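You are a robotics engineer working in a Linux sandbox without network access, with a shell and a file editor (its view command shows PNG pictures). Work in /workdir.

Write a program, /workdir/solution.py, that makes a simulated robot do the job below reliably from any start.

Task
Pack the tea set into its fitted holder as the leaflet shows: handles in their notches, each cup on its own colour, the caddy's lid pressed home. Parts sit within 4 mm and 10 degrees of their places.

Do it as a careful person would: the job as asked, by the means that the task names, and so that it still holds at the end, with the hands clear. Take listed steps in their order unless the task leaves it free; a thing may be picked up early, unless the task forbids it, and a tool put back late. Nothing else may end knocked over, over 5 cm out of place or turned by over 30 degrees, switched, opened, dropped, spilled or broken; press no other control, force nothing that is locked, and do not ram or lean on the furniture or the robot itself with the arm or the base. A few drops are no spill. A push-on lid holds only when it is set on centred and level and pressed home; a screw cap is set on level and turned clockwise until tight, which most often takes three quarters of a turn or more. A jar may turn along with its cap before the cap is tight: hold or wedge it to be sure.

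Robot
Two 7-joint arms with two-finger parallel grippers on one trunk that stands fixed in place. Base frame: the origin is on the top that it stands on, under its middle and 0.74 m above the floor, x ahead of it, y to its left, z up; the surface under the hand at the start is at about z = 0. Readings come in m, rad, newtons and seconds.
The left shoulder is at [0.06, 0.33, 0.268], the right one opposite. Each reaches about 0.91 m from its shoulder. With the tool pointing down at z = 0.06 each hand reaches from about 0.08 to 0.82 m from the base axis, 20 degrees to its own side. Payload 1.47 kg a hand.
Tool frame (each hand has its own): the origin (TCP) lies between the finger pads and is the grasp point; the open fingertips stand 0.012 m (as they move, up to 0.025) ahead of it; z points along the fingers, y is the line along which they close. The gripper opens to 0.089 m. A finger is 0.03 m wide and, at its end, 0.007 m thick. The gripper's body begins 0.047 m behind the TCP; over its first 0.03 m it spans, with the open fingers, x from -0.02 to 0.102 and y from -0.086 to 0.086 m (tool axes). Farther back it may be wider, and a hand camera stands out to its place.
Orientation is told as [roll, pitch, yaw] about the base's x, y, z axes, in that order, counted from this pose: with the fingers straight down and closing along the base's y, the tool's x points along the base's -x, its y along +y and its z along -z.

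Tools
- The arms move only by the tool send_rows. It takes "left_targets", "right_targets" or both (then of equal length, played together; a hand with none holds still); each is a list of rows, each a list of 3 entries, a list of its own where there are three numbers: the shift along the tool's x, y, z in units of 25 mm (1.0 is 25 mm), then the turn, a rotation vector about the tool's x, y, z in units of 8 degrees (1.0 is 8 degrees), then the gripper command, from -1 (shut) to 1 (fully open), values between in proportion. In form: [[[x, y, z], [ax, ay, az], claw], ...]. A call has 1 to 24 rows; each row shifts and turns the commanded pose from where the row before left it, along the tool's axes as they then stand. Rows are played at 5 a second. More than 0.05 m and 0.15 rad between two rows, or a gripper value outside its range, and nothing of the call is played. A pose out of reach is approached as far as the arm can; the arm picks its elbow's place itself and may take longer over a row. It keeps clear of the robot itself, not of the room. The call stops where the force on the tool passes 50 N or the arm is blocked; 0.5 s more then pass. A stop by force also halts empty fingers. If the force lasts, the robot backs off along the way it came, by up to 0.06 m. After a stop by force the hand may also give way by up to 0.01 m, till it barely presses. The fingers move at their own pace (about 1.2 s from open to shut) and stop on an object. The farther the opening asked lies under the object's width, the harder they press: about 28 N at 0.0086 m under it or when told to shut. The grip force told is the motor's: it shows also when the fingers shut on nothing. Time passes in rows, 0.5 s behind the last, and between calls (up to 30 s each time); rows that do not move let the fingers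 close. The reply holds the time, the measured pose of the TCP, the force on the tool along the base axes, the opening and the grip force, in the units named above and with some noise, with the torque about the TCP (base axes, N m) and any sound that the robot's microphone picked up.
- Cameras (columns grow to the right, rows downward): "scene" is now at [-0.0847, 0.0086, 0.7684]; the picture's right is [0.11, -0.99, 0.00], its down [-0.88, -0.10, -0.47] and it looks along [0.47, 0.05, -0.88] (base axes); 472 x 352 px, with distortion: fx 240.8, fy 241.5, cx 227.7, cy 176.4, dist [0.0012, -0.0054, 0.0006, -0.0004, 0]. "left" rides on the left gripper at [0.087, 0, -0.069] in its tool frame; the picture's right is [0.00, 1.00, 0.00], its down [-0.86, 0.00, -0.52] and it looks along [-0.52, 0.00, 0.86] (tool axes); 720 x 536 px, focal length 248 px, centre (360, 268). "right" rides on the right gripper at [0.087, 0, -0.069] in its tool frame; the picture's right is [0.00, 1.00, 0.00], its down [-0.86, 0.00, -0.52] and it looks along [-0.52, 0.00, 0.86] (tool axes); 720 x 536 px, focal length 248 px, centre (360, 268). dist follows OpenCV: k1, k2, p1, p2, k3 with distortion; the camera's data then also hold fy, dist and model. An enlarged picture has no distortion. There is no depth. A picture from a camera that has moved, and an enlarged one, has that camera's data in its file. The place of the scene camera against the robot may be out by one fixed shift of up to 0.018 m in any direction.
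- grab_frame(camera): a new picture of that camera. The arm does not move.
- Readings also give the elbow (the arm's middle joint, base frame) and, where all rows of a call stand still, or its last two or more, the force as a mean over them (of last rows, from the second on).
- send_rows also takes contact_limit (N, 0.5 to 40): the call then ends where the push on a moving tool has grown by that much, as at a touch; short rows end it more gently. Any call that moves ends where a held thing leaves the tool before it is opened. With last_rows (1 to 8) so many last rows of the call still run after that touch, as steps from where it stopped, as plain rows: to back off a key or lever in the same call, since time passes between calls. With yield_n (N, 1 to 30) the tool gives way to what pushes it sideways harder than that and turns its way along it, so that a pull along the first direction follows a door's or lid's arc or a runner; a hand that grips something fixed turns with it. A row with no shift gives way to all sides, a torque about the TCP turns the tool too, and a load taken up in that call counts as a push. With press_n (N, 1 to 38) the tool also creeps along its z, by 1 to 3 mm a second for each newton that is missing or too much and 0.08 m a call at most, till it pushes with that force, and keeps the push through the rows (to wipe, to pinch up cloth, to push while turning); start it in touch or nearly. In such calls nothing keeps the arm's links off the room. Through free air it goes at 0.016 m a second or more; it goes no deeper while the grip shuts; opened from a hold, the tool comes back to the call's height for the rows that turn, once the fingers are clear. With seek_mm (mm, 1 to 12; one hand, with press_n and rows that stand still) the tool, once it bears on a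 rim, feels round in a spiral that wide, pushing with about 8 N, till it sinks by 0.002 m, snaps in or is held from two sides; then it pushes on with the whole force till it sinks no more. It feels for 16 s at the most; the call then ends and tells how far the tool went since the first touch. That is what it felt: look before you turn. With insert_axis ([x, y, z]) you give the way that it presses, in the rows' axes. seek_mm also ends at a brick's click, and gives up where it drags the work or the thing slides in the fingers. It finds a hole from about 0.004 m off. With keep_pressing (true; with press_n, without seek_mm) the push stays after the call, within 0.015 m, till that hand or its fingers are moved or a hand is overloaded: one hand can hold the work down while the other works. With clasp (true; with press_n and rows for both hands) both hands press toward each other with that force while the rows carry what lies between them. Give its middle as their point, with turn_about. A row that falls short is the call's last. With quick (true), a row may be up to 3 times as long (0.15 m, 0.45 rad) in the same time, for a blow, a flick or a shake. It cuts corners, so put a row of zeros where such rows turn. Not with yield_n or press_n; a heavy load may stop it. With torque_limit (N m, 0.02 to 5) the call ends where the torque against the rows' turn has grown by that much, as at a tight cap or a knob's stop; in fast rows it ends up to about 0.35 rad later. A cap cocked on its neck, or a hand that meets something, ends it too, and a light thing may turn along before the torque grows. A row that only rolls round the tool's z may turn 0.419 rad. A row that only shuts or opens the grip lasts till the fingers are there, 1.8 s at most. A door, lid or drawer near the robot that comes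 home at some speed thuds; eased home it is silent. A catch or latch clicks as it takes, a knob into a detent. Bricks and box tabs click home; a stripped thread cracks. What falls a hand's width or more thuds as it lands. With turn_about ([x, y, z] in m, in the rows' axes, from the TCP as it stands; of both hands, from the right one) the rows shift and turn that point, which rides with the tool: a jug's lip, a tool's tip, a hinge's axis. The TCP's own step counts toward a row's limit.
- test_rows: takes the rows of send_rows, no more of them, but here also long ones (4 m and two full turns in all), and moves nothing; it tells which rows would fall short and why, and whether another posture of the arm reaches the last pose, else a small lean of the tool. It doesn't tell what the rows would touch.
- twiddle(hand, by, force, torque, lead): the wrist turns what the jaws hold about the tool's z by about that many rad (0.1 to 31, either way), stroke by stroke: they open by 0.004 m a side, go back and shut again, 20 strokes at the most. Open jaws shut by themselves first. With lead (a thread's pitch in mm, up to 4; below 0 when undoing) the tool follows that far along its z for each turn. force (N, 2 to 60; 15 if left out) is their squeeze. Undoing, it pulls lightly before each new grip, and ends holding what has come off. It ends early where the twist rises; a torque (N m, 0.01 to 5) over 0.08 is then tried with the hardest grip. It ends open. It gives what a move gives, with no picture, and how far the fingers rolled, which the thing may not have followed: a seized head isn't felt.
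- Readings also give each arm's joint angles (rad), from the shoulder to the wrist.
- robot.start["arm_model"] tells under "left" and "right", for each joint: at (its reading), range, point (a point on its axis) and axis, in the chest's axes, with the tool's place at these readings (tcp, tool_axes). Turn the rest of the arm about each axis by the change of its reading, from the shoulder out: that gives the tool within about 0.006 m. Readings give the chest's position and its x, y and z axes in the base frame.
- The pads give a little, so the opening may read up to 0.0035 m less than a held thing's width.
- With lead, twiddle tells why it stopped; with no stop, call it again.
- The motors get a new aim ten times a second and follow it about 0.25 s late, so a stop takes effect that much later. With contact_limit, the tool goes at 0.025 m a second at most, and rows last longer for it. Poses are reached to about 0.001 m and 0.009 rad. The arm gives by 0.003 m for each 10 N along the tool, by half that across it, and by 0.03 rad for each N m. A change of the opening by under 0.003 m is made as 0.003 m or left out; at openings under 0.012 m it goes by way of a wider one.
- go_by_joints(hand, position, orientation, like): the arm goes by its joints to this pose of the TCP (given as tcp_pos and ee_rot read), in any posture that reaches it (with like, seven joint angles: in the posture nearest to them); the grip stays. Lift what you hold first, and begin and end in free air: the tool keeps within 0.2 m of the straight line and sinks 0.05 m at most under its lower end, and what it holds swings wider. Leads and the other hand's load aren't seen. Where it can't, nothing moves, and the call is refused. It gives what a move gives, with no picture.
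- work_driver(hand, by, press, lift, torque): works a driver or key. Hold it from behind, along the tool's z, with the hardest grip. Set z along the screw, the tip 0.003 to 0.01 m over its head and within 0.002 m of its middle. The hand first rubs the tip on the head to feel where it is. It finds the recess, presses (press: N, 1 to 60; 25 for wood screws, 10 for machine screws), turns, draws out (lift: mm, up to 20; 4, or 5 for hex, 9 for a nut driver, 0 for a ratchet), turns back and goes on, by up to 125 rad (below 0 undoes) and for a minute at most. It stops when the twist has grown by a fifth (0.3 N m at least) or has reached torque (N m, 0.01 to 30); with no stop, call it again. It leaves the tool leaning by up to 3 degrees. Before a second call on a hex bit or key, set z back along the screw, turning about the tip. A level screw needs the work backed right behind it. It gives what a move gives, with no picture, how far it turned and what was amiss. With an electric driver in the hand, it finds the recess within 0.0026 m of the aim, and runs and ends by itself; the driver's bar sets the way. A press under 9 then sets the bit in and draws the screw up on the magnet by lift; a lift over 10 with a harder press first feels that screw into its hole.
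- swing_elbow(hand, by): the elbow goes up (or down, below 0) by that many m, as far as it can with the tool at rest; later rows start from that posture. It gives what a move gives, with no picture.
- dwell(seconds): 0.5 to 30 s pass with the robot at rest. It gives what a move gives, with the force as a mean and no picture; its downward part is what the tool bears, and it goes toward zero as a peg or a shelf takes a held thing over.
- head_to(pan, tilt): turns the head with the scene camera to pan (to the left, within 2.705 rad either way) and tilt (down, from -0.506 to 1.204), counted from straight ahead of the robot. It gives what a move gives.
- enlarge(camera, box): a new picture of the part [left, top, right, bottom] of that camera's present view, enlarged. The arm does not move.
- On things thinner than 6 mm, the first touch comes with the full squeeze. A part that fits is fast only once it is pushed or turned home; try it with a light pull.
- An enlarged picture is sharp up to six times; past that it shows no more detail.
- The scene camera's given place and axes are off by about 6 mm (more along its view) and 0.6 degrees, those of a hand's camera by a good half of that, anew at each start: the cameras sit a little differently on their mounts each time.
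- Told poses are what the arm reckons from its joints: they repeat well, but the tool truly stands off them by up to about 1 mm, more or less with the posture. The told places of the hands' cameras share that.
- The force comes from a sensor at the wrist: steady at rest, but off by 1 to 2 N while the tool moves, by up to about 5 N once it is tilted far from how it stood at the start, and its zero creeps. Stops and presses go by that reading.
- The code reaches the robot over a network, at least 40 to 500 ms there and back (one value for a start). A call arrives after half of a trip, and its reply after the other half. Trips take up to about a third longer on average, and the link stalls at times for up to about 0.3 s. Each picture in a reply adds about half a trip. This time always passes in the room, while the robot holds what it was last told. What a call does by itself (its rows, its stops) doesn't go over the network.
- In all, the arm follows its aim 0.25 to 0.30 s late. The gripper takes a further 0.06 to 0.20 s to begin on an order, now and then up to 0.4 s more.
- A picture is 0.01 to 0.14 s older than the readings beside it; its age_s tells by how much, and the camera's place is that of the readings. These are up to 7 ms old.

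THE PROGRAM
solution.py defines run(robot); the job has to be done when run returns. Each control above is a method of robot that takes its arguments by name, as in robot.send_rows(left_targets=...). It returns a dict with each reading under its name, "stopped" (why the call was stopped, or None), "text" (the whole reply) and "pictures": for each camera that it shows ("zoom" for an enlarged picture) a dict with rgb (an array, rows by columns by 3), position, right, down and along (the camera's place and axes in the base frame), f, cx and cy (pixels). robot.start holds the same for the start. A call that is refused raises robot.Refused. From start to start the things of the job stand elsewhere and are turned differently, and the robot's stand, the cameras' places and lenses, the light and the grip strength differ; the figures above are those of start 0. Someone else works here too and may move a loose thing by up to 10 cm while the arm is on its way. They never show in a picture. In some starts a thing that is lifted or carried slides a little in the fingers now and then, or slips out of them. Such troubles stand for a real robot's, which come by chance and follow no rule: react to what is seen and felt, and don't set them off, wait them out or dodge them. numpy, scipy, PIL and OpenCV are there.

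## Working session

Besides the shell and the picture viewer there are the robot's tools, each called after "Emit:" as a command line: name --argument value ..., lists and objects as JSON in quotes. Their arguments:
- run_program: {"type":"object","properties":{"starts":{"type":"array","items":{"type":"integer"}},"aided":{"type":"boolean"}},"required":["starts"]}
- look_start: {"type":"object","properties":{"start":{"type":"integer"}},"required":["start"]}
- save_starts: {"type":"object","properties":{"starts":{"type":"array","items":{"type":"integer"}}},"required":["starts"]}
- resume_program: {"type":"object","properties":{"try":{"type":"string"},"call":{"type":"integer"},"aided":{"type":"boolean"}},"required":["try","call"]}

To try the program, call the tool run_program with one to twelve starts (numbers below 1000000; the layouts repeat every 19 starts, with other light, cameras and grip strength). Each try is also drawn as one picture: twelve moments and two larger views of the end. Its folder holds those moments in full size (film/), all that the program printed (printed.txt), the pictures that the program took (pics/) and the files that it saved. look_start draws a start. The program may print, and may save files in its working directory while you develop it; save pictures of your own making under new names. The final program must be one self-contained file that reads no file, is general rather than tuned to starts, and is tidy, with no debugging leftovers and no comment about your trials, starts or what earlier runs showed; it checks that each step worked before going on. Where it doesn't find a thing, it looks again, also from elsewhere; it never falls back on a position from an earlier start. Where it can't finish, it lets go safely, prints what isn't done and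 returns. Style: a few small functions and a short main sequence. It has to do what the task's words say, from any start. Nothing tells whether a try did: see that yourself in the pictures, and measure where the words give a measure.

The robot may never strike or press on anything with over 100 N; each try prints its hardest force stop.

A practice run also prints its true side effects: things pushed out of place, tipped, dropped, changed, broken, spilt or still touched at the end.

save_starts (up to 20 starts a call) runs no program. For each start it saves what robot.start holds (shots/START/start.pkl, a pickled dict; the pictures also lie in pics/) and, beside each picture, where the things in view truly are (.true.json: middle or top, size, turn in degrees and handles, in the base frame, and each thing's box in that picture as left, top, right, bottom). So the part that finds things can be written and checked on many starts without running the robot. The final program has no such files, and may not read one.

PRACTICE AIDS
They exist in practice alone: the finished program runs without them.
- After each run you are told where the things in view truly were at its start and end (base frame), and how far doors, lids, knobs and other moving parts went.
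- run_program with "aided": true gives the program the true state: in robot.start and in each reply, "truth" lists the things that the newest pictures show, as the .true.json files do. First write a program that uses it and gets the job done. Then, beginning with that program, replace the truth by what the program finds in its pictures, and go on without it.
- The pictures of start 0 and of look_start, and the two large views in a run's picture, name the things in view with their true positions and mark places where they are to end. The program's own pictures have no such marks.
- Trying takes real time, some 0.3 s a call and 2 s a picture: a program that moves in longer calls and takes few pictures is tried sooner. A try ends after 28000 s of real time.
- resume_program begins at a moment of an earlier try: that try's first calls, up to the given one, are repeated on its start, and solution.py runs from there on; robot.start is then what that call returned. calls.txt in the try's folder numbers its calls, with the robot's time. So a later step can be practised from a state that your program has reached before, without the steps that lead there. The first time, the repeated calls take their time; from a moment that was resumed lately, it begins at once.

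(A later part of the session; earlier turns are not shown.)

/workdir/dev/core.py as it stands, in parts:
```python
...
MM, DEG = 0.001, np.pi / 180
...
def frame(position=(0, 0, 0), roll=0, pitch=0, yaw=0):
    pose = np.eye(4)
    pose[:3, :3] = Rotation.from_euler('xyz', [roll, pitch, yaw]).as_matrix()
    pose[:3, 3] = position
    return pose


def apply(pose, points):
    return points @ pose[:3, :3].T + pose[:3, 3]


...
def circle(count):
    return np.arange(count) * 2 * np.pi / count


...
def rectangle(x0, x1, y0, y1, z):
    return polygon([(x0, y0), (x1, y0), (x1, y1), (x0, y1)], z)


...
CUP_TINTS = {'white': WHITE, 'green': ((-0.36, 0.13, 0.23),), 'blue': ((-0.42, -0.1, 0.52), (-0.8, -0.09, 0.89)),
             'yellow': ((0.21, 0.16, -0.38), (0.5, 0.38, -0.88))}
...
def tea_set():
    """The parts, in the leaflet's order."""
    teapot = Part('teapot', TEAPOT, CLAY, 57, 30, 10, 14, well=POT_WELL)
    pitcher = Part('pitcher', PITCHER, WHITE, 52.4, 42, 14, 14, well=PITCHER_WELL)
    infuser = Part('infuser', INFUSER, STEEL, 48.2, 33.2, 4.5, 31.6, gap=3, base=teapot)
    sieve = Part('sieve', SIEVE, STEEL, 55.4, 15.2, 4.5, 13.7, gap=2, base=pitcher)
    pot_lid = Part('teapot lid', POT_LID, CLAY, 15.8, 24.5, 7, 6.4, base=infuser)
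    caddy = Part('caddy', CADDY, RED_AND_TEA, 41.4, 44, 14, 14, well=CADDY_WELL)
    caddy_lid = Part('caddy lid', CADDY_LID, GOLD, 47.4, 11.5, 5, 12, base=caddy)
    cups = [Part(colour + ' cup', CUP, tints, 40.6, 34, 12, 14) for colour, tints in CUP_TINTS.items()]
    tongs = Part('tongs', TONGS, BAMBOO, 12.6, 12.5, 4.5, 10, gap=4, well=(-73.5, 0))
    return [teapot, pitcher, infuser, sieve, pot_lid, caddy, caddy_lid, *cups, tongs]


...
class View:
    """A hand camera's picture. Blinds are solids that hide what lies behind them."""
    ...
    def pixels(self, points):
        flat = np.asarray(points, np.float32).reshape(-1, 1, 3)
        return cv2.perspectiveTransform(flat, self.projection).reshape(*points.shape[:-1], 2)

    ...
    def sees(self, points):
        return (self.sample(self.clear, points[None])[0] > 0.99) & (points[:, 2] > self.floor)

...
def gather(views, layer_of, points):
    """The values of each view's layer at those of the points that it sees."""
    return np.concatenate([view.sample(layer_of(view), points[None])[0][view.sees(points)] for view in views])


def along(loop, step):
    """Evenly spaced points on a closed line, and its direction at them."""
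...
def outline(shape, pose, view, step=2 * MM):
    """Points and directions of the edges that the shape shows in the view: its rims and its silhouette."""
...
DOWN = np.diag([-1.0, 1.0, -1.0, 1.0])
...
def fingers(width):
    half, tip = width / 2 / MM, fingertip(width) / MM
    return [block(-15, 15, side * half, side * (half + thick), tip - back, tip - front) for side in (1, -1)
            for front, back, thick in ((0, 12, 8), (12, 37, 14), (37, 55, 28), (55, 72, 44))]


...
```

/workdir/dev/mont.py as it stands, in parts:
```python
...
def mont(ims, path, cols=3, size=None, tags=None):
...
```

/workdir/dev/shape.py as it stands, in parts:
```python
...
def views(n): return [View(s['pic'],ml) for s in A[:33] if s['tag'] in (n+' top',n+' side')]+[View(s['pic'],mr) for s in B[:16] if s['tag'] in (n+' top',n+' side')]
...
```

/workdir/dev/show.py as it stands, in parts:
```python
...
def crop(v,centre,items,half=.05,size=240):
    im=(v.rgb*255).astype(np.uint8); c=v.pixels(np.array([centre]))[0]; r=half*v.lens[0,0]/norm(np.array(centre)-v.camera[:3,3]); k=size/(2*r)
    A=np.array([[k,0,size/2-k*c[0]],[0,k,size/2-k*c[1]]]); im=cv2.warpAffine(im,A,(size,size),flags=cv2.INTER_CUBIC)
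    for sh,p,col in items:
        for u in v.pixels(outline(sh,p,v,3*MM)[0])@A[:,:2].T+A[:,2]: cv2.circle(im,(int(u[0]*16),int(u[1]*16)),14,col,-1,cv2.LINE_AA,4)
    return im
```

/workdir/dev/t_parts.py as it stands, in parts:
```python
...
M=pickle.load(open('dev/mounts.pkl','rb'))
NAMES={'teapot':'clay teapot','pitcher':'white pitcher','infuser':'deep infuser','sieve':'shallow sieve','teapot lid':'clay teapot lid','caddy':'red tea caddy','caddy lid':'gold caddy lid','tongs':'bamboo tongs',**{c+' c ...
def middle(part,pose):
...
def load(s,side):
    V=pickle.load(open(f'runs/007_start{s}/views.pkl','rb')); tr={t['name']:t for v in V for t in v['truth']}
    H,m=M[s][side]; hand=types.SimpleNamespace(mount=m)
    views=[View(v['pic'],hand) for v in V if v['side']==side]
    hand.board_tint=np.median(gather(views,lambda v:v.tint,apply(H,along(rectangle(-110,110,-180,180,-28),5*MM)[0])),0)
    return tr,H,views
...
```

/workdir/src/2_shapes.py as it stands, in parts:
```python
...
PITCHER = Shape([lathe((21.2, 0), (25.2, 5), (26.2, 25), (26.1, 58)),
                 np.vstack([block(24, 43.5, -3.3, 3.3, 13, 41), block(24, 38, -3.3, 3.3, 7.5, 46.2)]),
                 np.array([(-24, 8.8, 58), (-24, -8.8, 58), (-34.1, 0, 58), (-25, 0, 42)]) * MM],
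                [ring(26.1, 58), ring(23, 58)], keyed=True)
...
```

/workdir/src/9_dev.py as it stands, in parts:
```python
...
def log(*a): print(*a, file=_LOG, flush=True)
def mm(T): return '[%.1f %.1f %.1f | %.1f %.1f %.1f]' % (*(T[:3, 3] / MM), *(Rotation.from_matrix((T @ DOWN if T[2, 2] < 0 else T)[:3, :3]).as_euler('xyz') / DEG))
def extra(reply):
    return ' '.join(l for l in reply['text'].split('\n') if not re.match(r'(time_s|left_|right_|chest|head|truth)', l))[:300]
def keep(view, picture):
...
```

View /workdir/runs/009_start19/film.png

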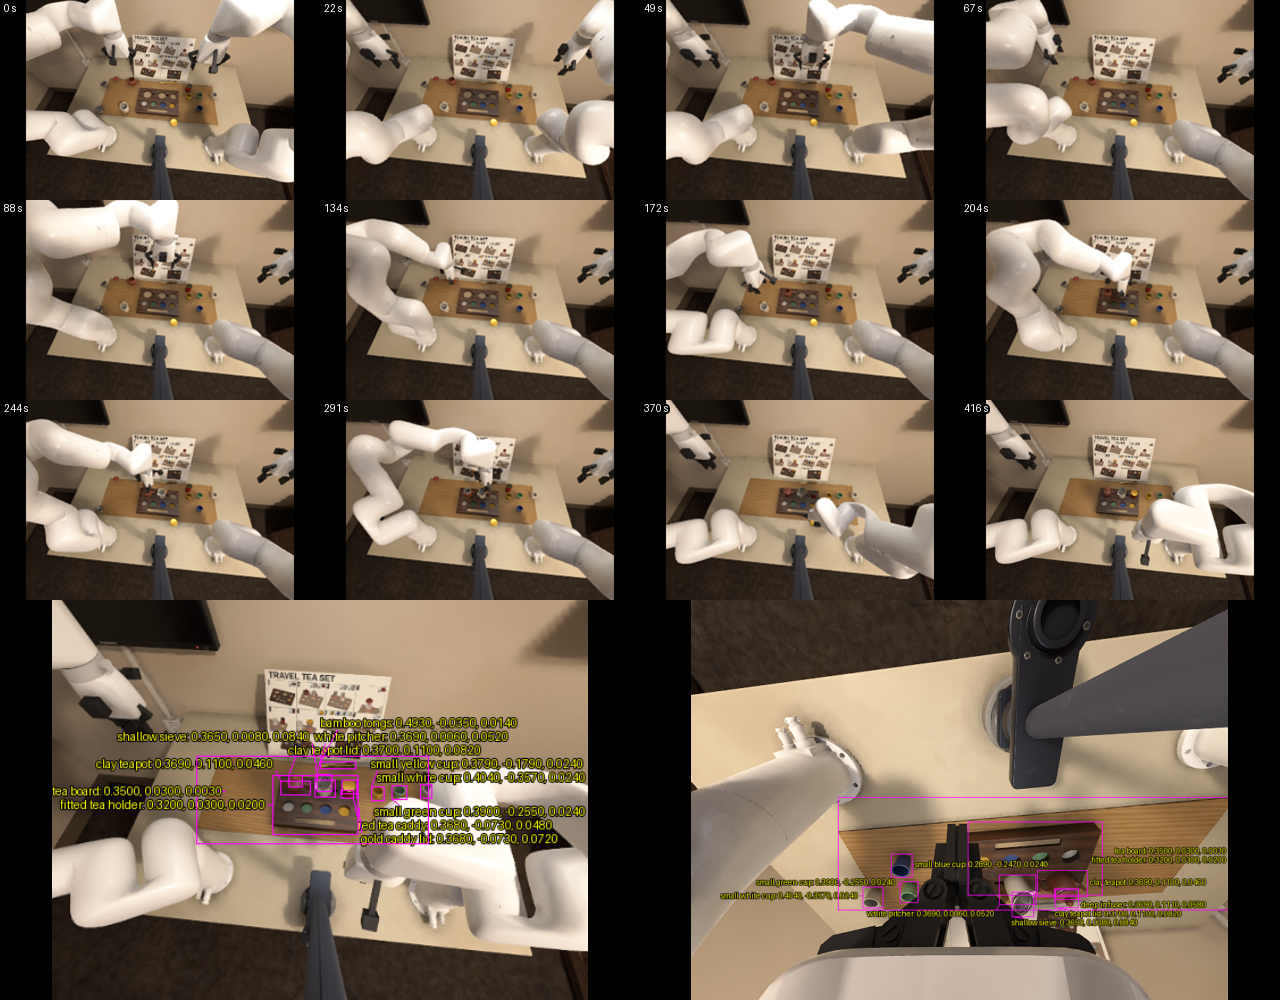

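```bash
cd /workdir && sed -i "s/left_|right_|chest/left|right|chest/" src/9_dev.py && grep -A14 "^lowered caddy lid" runs/009_start19/log.txt | sed -E 's/(left|right) joints allow[^]]*\]//g' | cut -c1-520; cat > dev/replay.py <<'E'
import sys,pickle,types,glob,json; sys.path.insert(0,'dev')
from core import *; from show import *
from PIL import Image
NAMES={'teapot':'clay teapot','pitcher':'white pitcher','infuser':'deep infuser','sieve':'shallow sieve','teapot lid':'clay teapot lid','caddy':'red tea caddy','caddy lid':'gold caddy lid','tongs':'bamboo tongs',**{c+' cup':f'small {c} cup' for c in CUP_TINTS}}
PARTS={p.name:p for p in tea_set()}
def middle(part,pose):
    P=np.vstack(part.shape.solids); return apply(pose,(P.max(0)+P.min(0))/2)
def mm(T): return '[%.1f %.1f %.1f | %.1f %.1f %.1f]' % (*(T[:3, 3] / MM), *(Rotation.from_matrix((T @ DOWN if T[2, 2] < 0 else T)[:3, :3]).as_euler('xyz') / DEG))
def unmm(s):
    v=[float(x) for x in s.replace('|',' ').strip('[] ').split()]; return frame(np.array(v[:3])*MM,*(np.array(v[3:])*DEG))
class Run:
    def __init__(s,d):
        s.d=glob.glob('runs/'+d+'*')[0]; s.V={v['n']:v for v in pickle.load(open(s.d+'/views.pkl','rb'))}; s.h={}
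        for side in ('left','right'):
            s.h[side]=types.SimpleNamespace(side=side,mount=[v['mount'] for v in s.V.values() if v['side']==side][-1],board_tint=0)
        for side,h in s.h.items():
            vs=[s.view(n) for n,v in s.V.items() if v['side']==side][:6]
            H=unmm([l for l in open(s.d+'/log.txt') if l.startswith('holder '+side)][0].split('[')[1].split(']')[0]); h.holder=H
            h.board_tint=np.median(gather(vs,lambda v:v.tint,apply(H,along(rectangle(-110,110,-180,180,-28),5*MM)[0])),0)
    def view(s,n):
        v=s.V[n]; pic=dict(v['pic'],rgb=np.array(Image.open(f'{s.d}/pics/{n:03d}_zoom.png').convert('RGB')))
        w=View(pic,s.h[v['side']],[apply(v['pose'],f) for f in fingers(v['width'])]); w.tool=v['pose']; w.truth={t['name']:t for t in v['truth'] or []}; return w
def full(v,items=()):
    im=(v.rgb*255*(.75+.25*v.clear[...,None])).astype(np.uint8)
    for sh,p,col in items:
        for u in v.pixels(outline(sh,p,v,3*MM)[0]): cv2.circle(im,(int(u[0]*16),int(u[1]*16)),16,col,-1,cv2.LINE_AA,4)
    return im
E
grep -B1 -E "^(close|held|check) (pitcher|caddy )" runs/009_start19/log.txt | grep pic | tr -d '\n'
```

```text
lowered caddy lid [0.4 -0.3 4.8 | 0.1 0.1 -0.1]
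   rows right 2 {} [369.2 -72.4 94.9 | 0.4 0.3 -122.4] off [0.0 0.0 0.0 | -0.1 0.0 -0.0] w 60.8 [ 0.  -0.4 -0.2] None 387.5 
   rows right 7 {} [368.4 -73.0 144.7 | 0.4 0.3 -122.4] off [-0.9 -0.4 0.2 | 0.0 0.0 -0.0] w 60.8 [ 0.  -0.3 -0.2] None 389.9 
   pic 189 right
check caddy lid [-0.6 0.4 5.6 | 2.2 1.5 75.3] 0.83
   rows right 2 {} [368.3 -73.0 144.4 | 0.4 0.3 -122.4] off [-0.1 -0.1 0.3 | -0.0 0.0 0.0] w 0.0 [ 0.2 -0.3 -0.2] None 392.8 
   rows right 2 {} [370.9 -72.4 124.6 | -0.1 0.0 -122.4] off [0.0 0.1 0.3 | 0.1 0.0 -0.2] w 0.0 [-0.3 -0.1 -0.2] None 394.1 
   rows right 6 {'contact_limit': 5} [371.8 -72.3 105.4 | 0.0 0.0 -122.4] off [0.6 0.8 -4.5 | 0.0 0.0 -0.2] w 0.0 [-0.3 -0.4  0.4] stopped in row 6 (right hand): the force on the tool changed by as much as was asked; the commanded pose now lies on the row's line, as far along as the tool got 396.5  stopped in row 6 (right hand): the force on the tool changed by as much as was asked; the commanded pose now lies on the row's line, as far along as the tool got
   rows right 15 {'press_n': 38} [373.7 -71.0 103.6 | 0.3 -0.0 -122.3] off [2.1 0.9 1.8 | -0.3 0.0 -0.1] w 0.0 [-9.8 -7.9 37.8] None 400.4  heard: snap
   rows right 5 {} [370.8 -72.5 116.2 | 0.3 -0.0 -122.3] off [-2.8 -1.7 17.4 | -0.0 0.0 0.0] w 0.0 [ 0.  -0.3 -0.4] None 402.3 
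SETBACK caddy lid the arm fell short
   rows right 18 {} [47.2 -89.4 241.2 | -0.2 0.0 -167.2] off [1.0 -0.8 -1.2 | 0.2 0.0 0.4] w 0.0 [ 0.1  0.  -0.2] None 406.9 
   pic 196 right
   rows right 14 {} [46.2 -89.8 240.2 | -0.1 -0.2 -86.9] off [0.6 -0.2 -0.2 | 0.1 -0.2 0.2] w 0.0 [-0.2  0.1 -0.4] None 411.4 
   pic 198 right
   pic 57 left   pic 72 left   pic 77 left   pic 79 left   pic 81 left   pic 83 left   pic 85 left   pic 87 left   pic 92 left   pic 159 right   pic 164 right   pic 166 right   pic 168 right   pic 173 right   pic 177 right   pic 182 right   pic 184 right   pic 189 right
```

```bash
cd /workdir && cat > /tmp/m.py <<'E'
import sys; sys.path.insert(0,'dev')
from replay import *
R=Run('009_start19'); ims=[]
T=frame((.244,.249,.006),yaw=-169.5*DEG)
for n in sorted(R.V)[6:12]:
    v=R.view(n)
    if v.sees(T[None,:3,3])[0]: ims.append(crop(v,T[:3,3]+[0,0,.03],[(PITCHER,T,(0,255,255))],.06,320))
A=[full(R.view(57),[(PITCHER,T,(0,255,255))]),full(R.view(72),[(PITCHER,T,(0,255,255))])]
v=R.view(77); A.append(full(v,[(PITCHER,v.tool@unmm('-1.3 0.4 50.2 0 0 0')@frame(roll=np.pi,yaw=np.pi)@frame(yaw=15*DEG),(0,255,255))]))
A.append(full(R.view(87)))
mont(A,'view/a.png',2); mont(ims,'view/b.png',5)
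E
python /tmp/m.py
```

```text
Traceback (most recent call last):
  File "/tmp/m.py", line 3, in <module>
    R=Run('009_start19'); ims=[]
  File "/workdir/dev/replay.py", line 17, in __init__
    vs=[s.view(n) for n,v in s.V.items() if v['side']==side][:6]
        ~~~~~~^^^
  File "/workdir/dev/replay.py", line 21, in view
    v=s.V[n]; pic=dict(v['pic'],rgb=np.array(Image.open(f'{s.d}/pics/{n:03d}_zoom.png').convert('RGB')))
                                             ~~~~~~~~~~^^^^^^^^^^^^^^^^^^^^^^^^^^^^^^^^
FileNotFoundError: [Errno 2] No such file or directory: 'runs/009_start19/pics/023_zoom.png'
```

View /workdir/view/a.png

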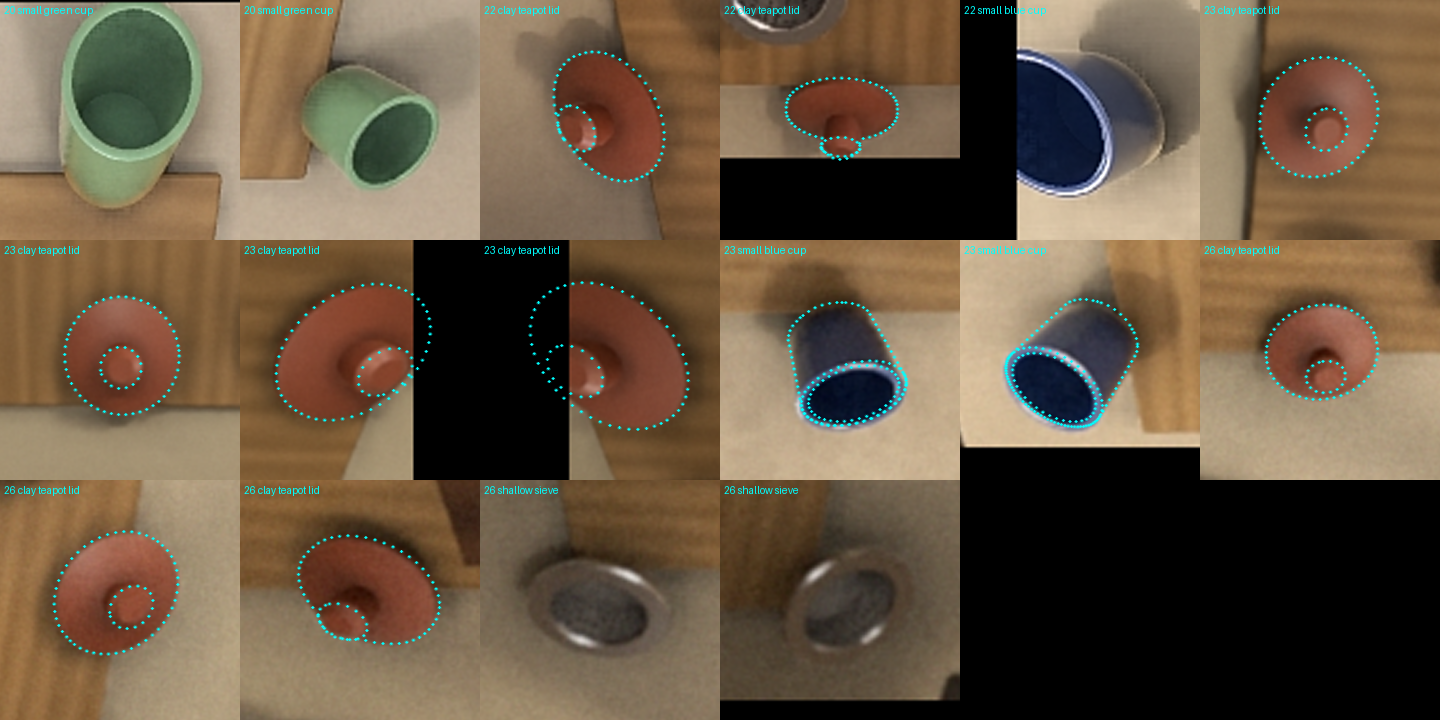

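View /workdir/view/b.png

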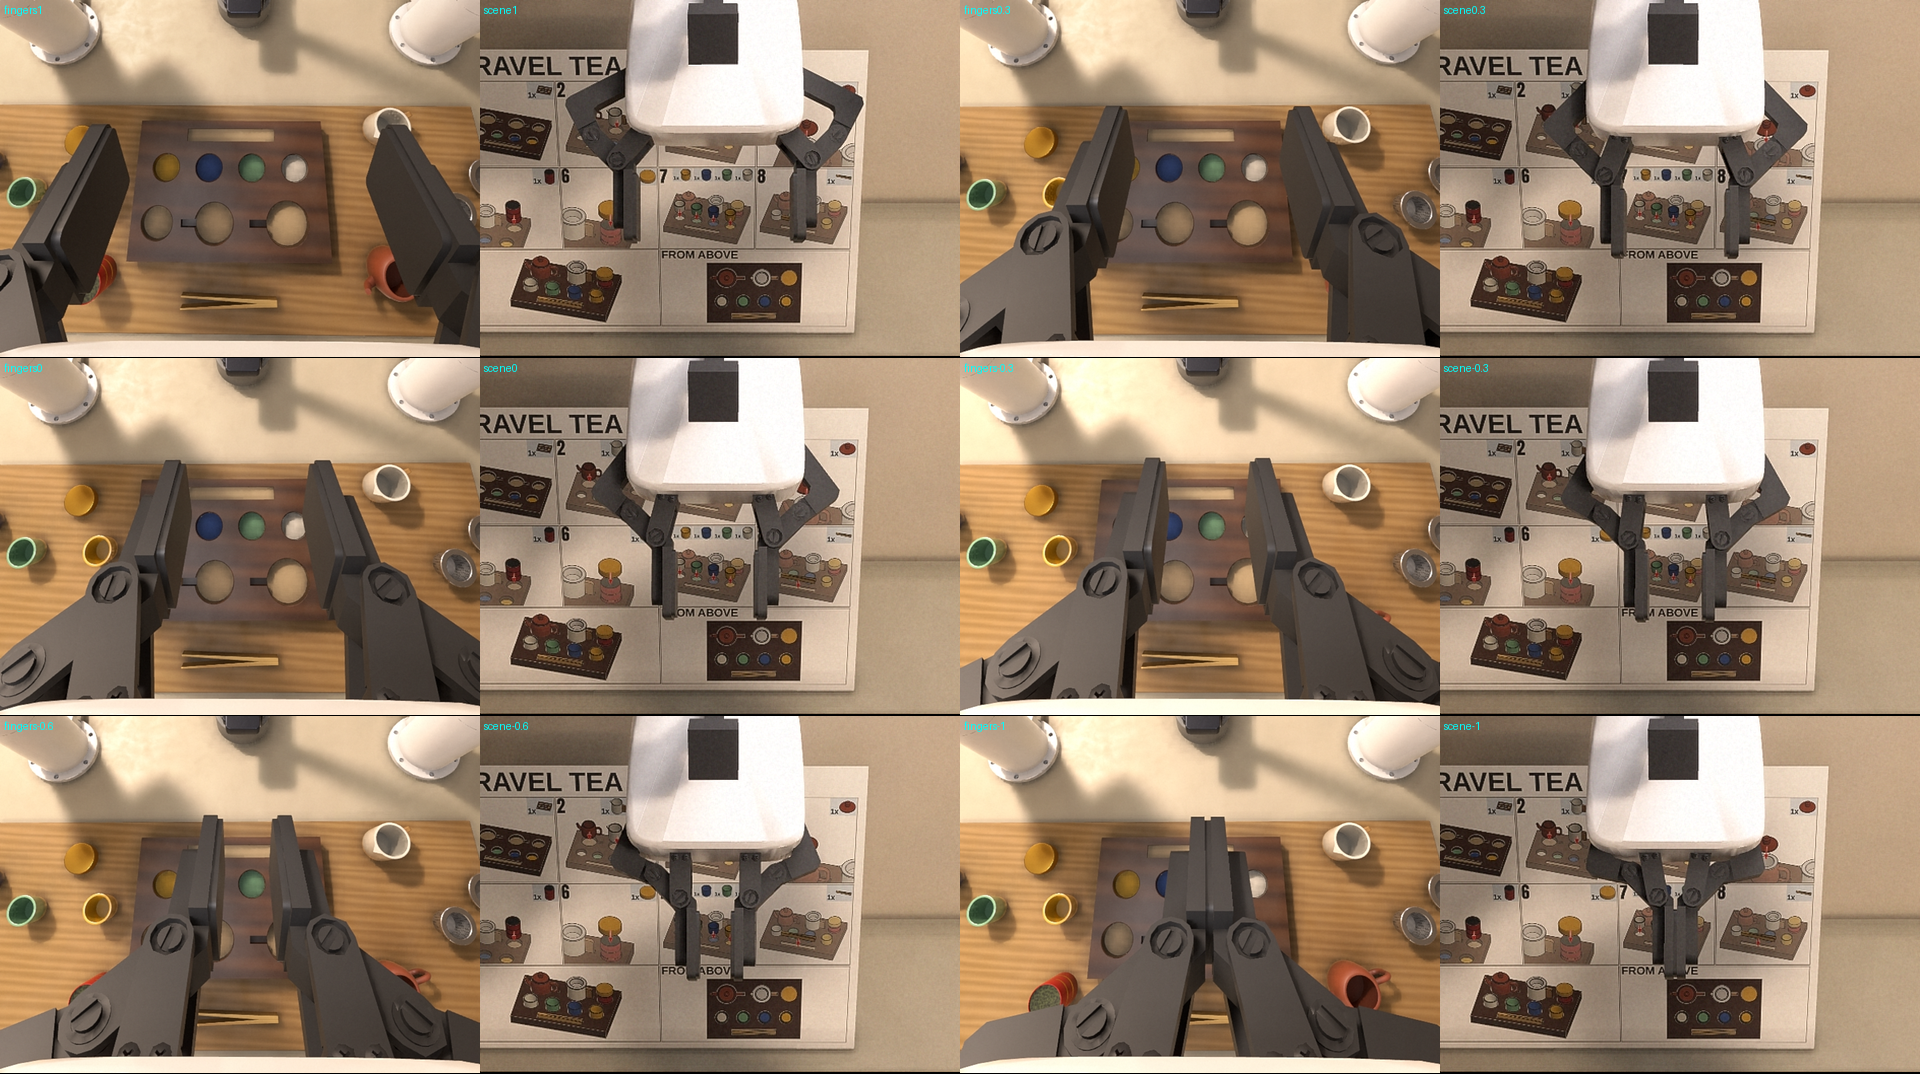

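```bash
cd /workdir && ls runs/009_start19/pics | grep png | tr '\n' ' '; du -sh runs/009_start19; df -h . | tail -1; python -c "
import pickle; print([v['n'] for v in pickle.load(open('runs/009_start19/views.pkl','rb'))])"
```

```text
000_left.png 000_right.png 000_scene.png 008_zoom.png 010_zoom.png 014_zoom.png 016_zoom.png 021_zoom.png 025_zoom.png 031_zoom.png 034_zoom.png 038_zoom.png 040_zoom.png 045_zoom.png 049_zoom.png 054_zoom.png 061_zoom.png 063_zoom.png 069_zoom.png 075_zoom.png 084_zoom.png 086_zoom.png 088_zoom.png 093_zoom.png 099_zoom.png 101_zoom.png 103_zoom.png 106_zoom.png 108_zoom.png 110_zoom.png 116_zoom.png 120_zoom.png 126_zoom.png 128_zoom.png 130_zoom.png 133_zoom.png 138_zoom.png 143_zoom.png 148_zoom.png 152_zoom.png 154_zoom.png 159_zoom.png 164_zoom.png 169_zoom.png 172_zoom.png 174_zoom.png 176_zoom.png 178_zoom.png 183_zoom.png 190_zoom.png 195_zoom.png 198_zoom.png 200_zoom.png 205_zoom.png 209_zoom.png 215_zoom.png 217_zoom.png 223_zoom.png 230_zoom.png 233_zoom.png 235_zoom.png 33M	runs/009_start19
/dev/vda        252G  1.8G   80G   3% /
[6, 8, 11, 13, 16, 19, 23, 25, 28, 30, 33, 36, 40, 45, 47, 52, 57, 64, 66, 68, 72, 77, 79, 81, 83, 85, 87, 92, 96, 101, 103, 105, 107, 112, 116, 121, 124, 126, 131, 135, 140, 142, 144, 146, 148, 153, 159, 164, 166, 168, 173, 177, 182, 184, 189, 196, 198, 200]
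```

```bash
cd /workdir && python - <<'E'
s=open('dev/replay.py').read()
s=s.replace("; s.h={}","; s.h={}; s.files=dict(zip(s.V,sorted(glob.glob(s.d+'/pics/*_zoom.png'),key=lambda f:int(f.split('/')[-1].split('_')[0]))))").replace("f'{s.d}/pics/{n:03d}_zoom.png'","s.files[n]")
open('dev/replay.py','w').write(s)
E
rm -f view/a.png view/b.png; python /tmp/m.py && python -c "
import sys; sys.path.insert(0,'dev')
from PIL import Image
a,b=Image.open('view/a.png'),Image.open('view/b.png'); W=Image.new('RGB',(max(a.size[0],b.size[0]),a.size[1]+b.size[1])); W.paste(a,(0,0)); W.paste(b,(0,a.size[1])); W.save('view/a.png')"
```

```text
(no output)
```

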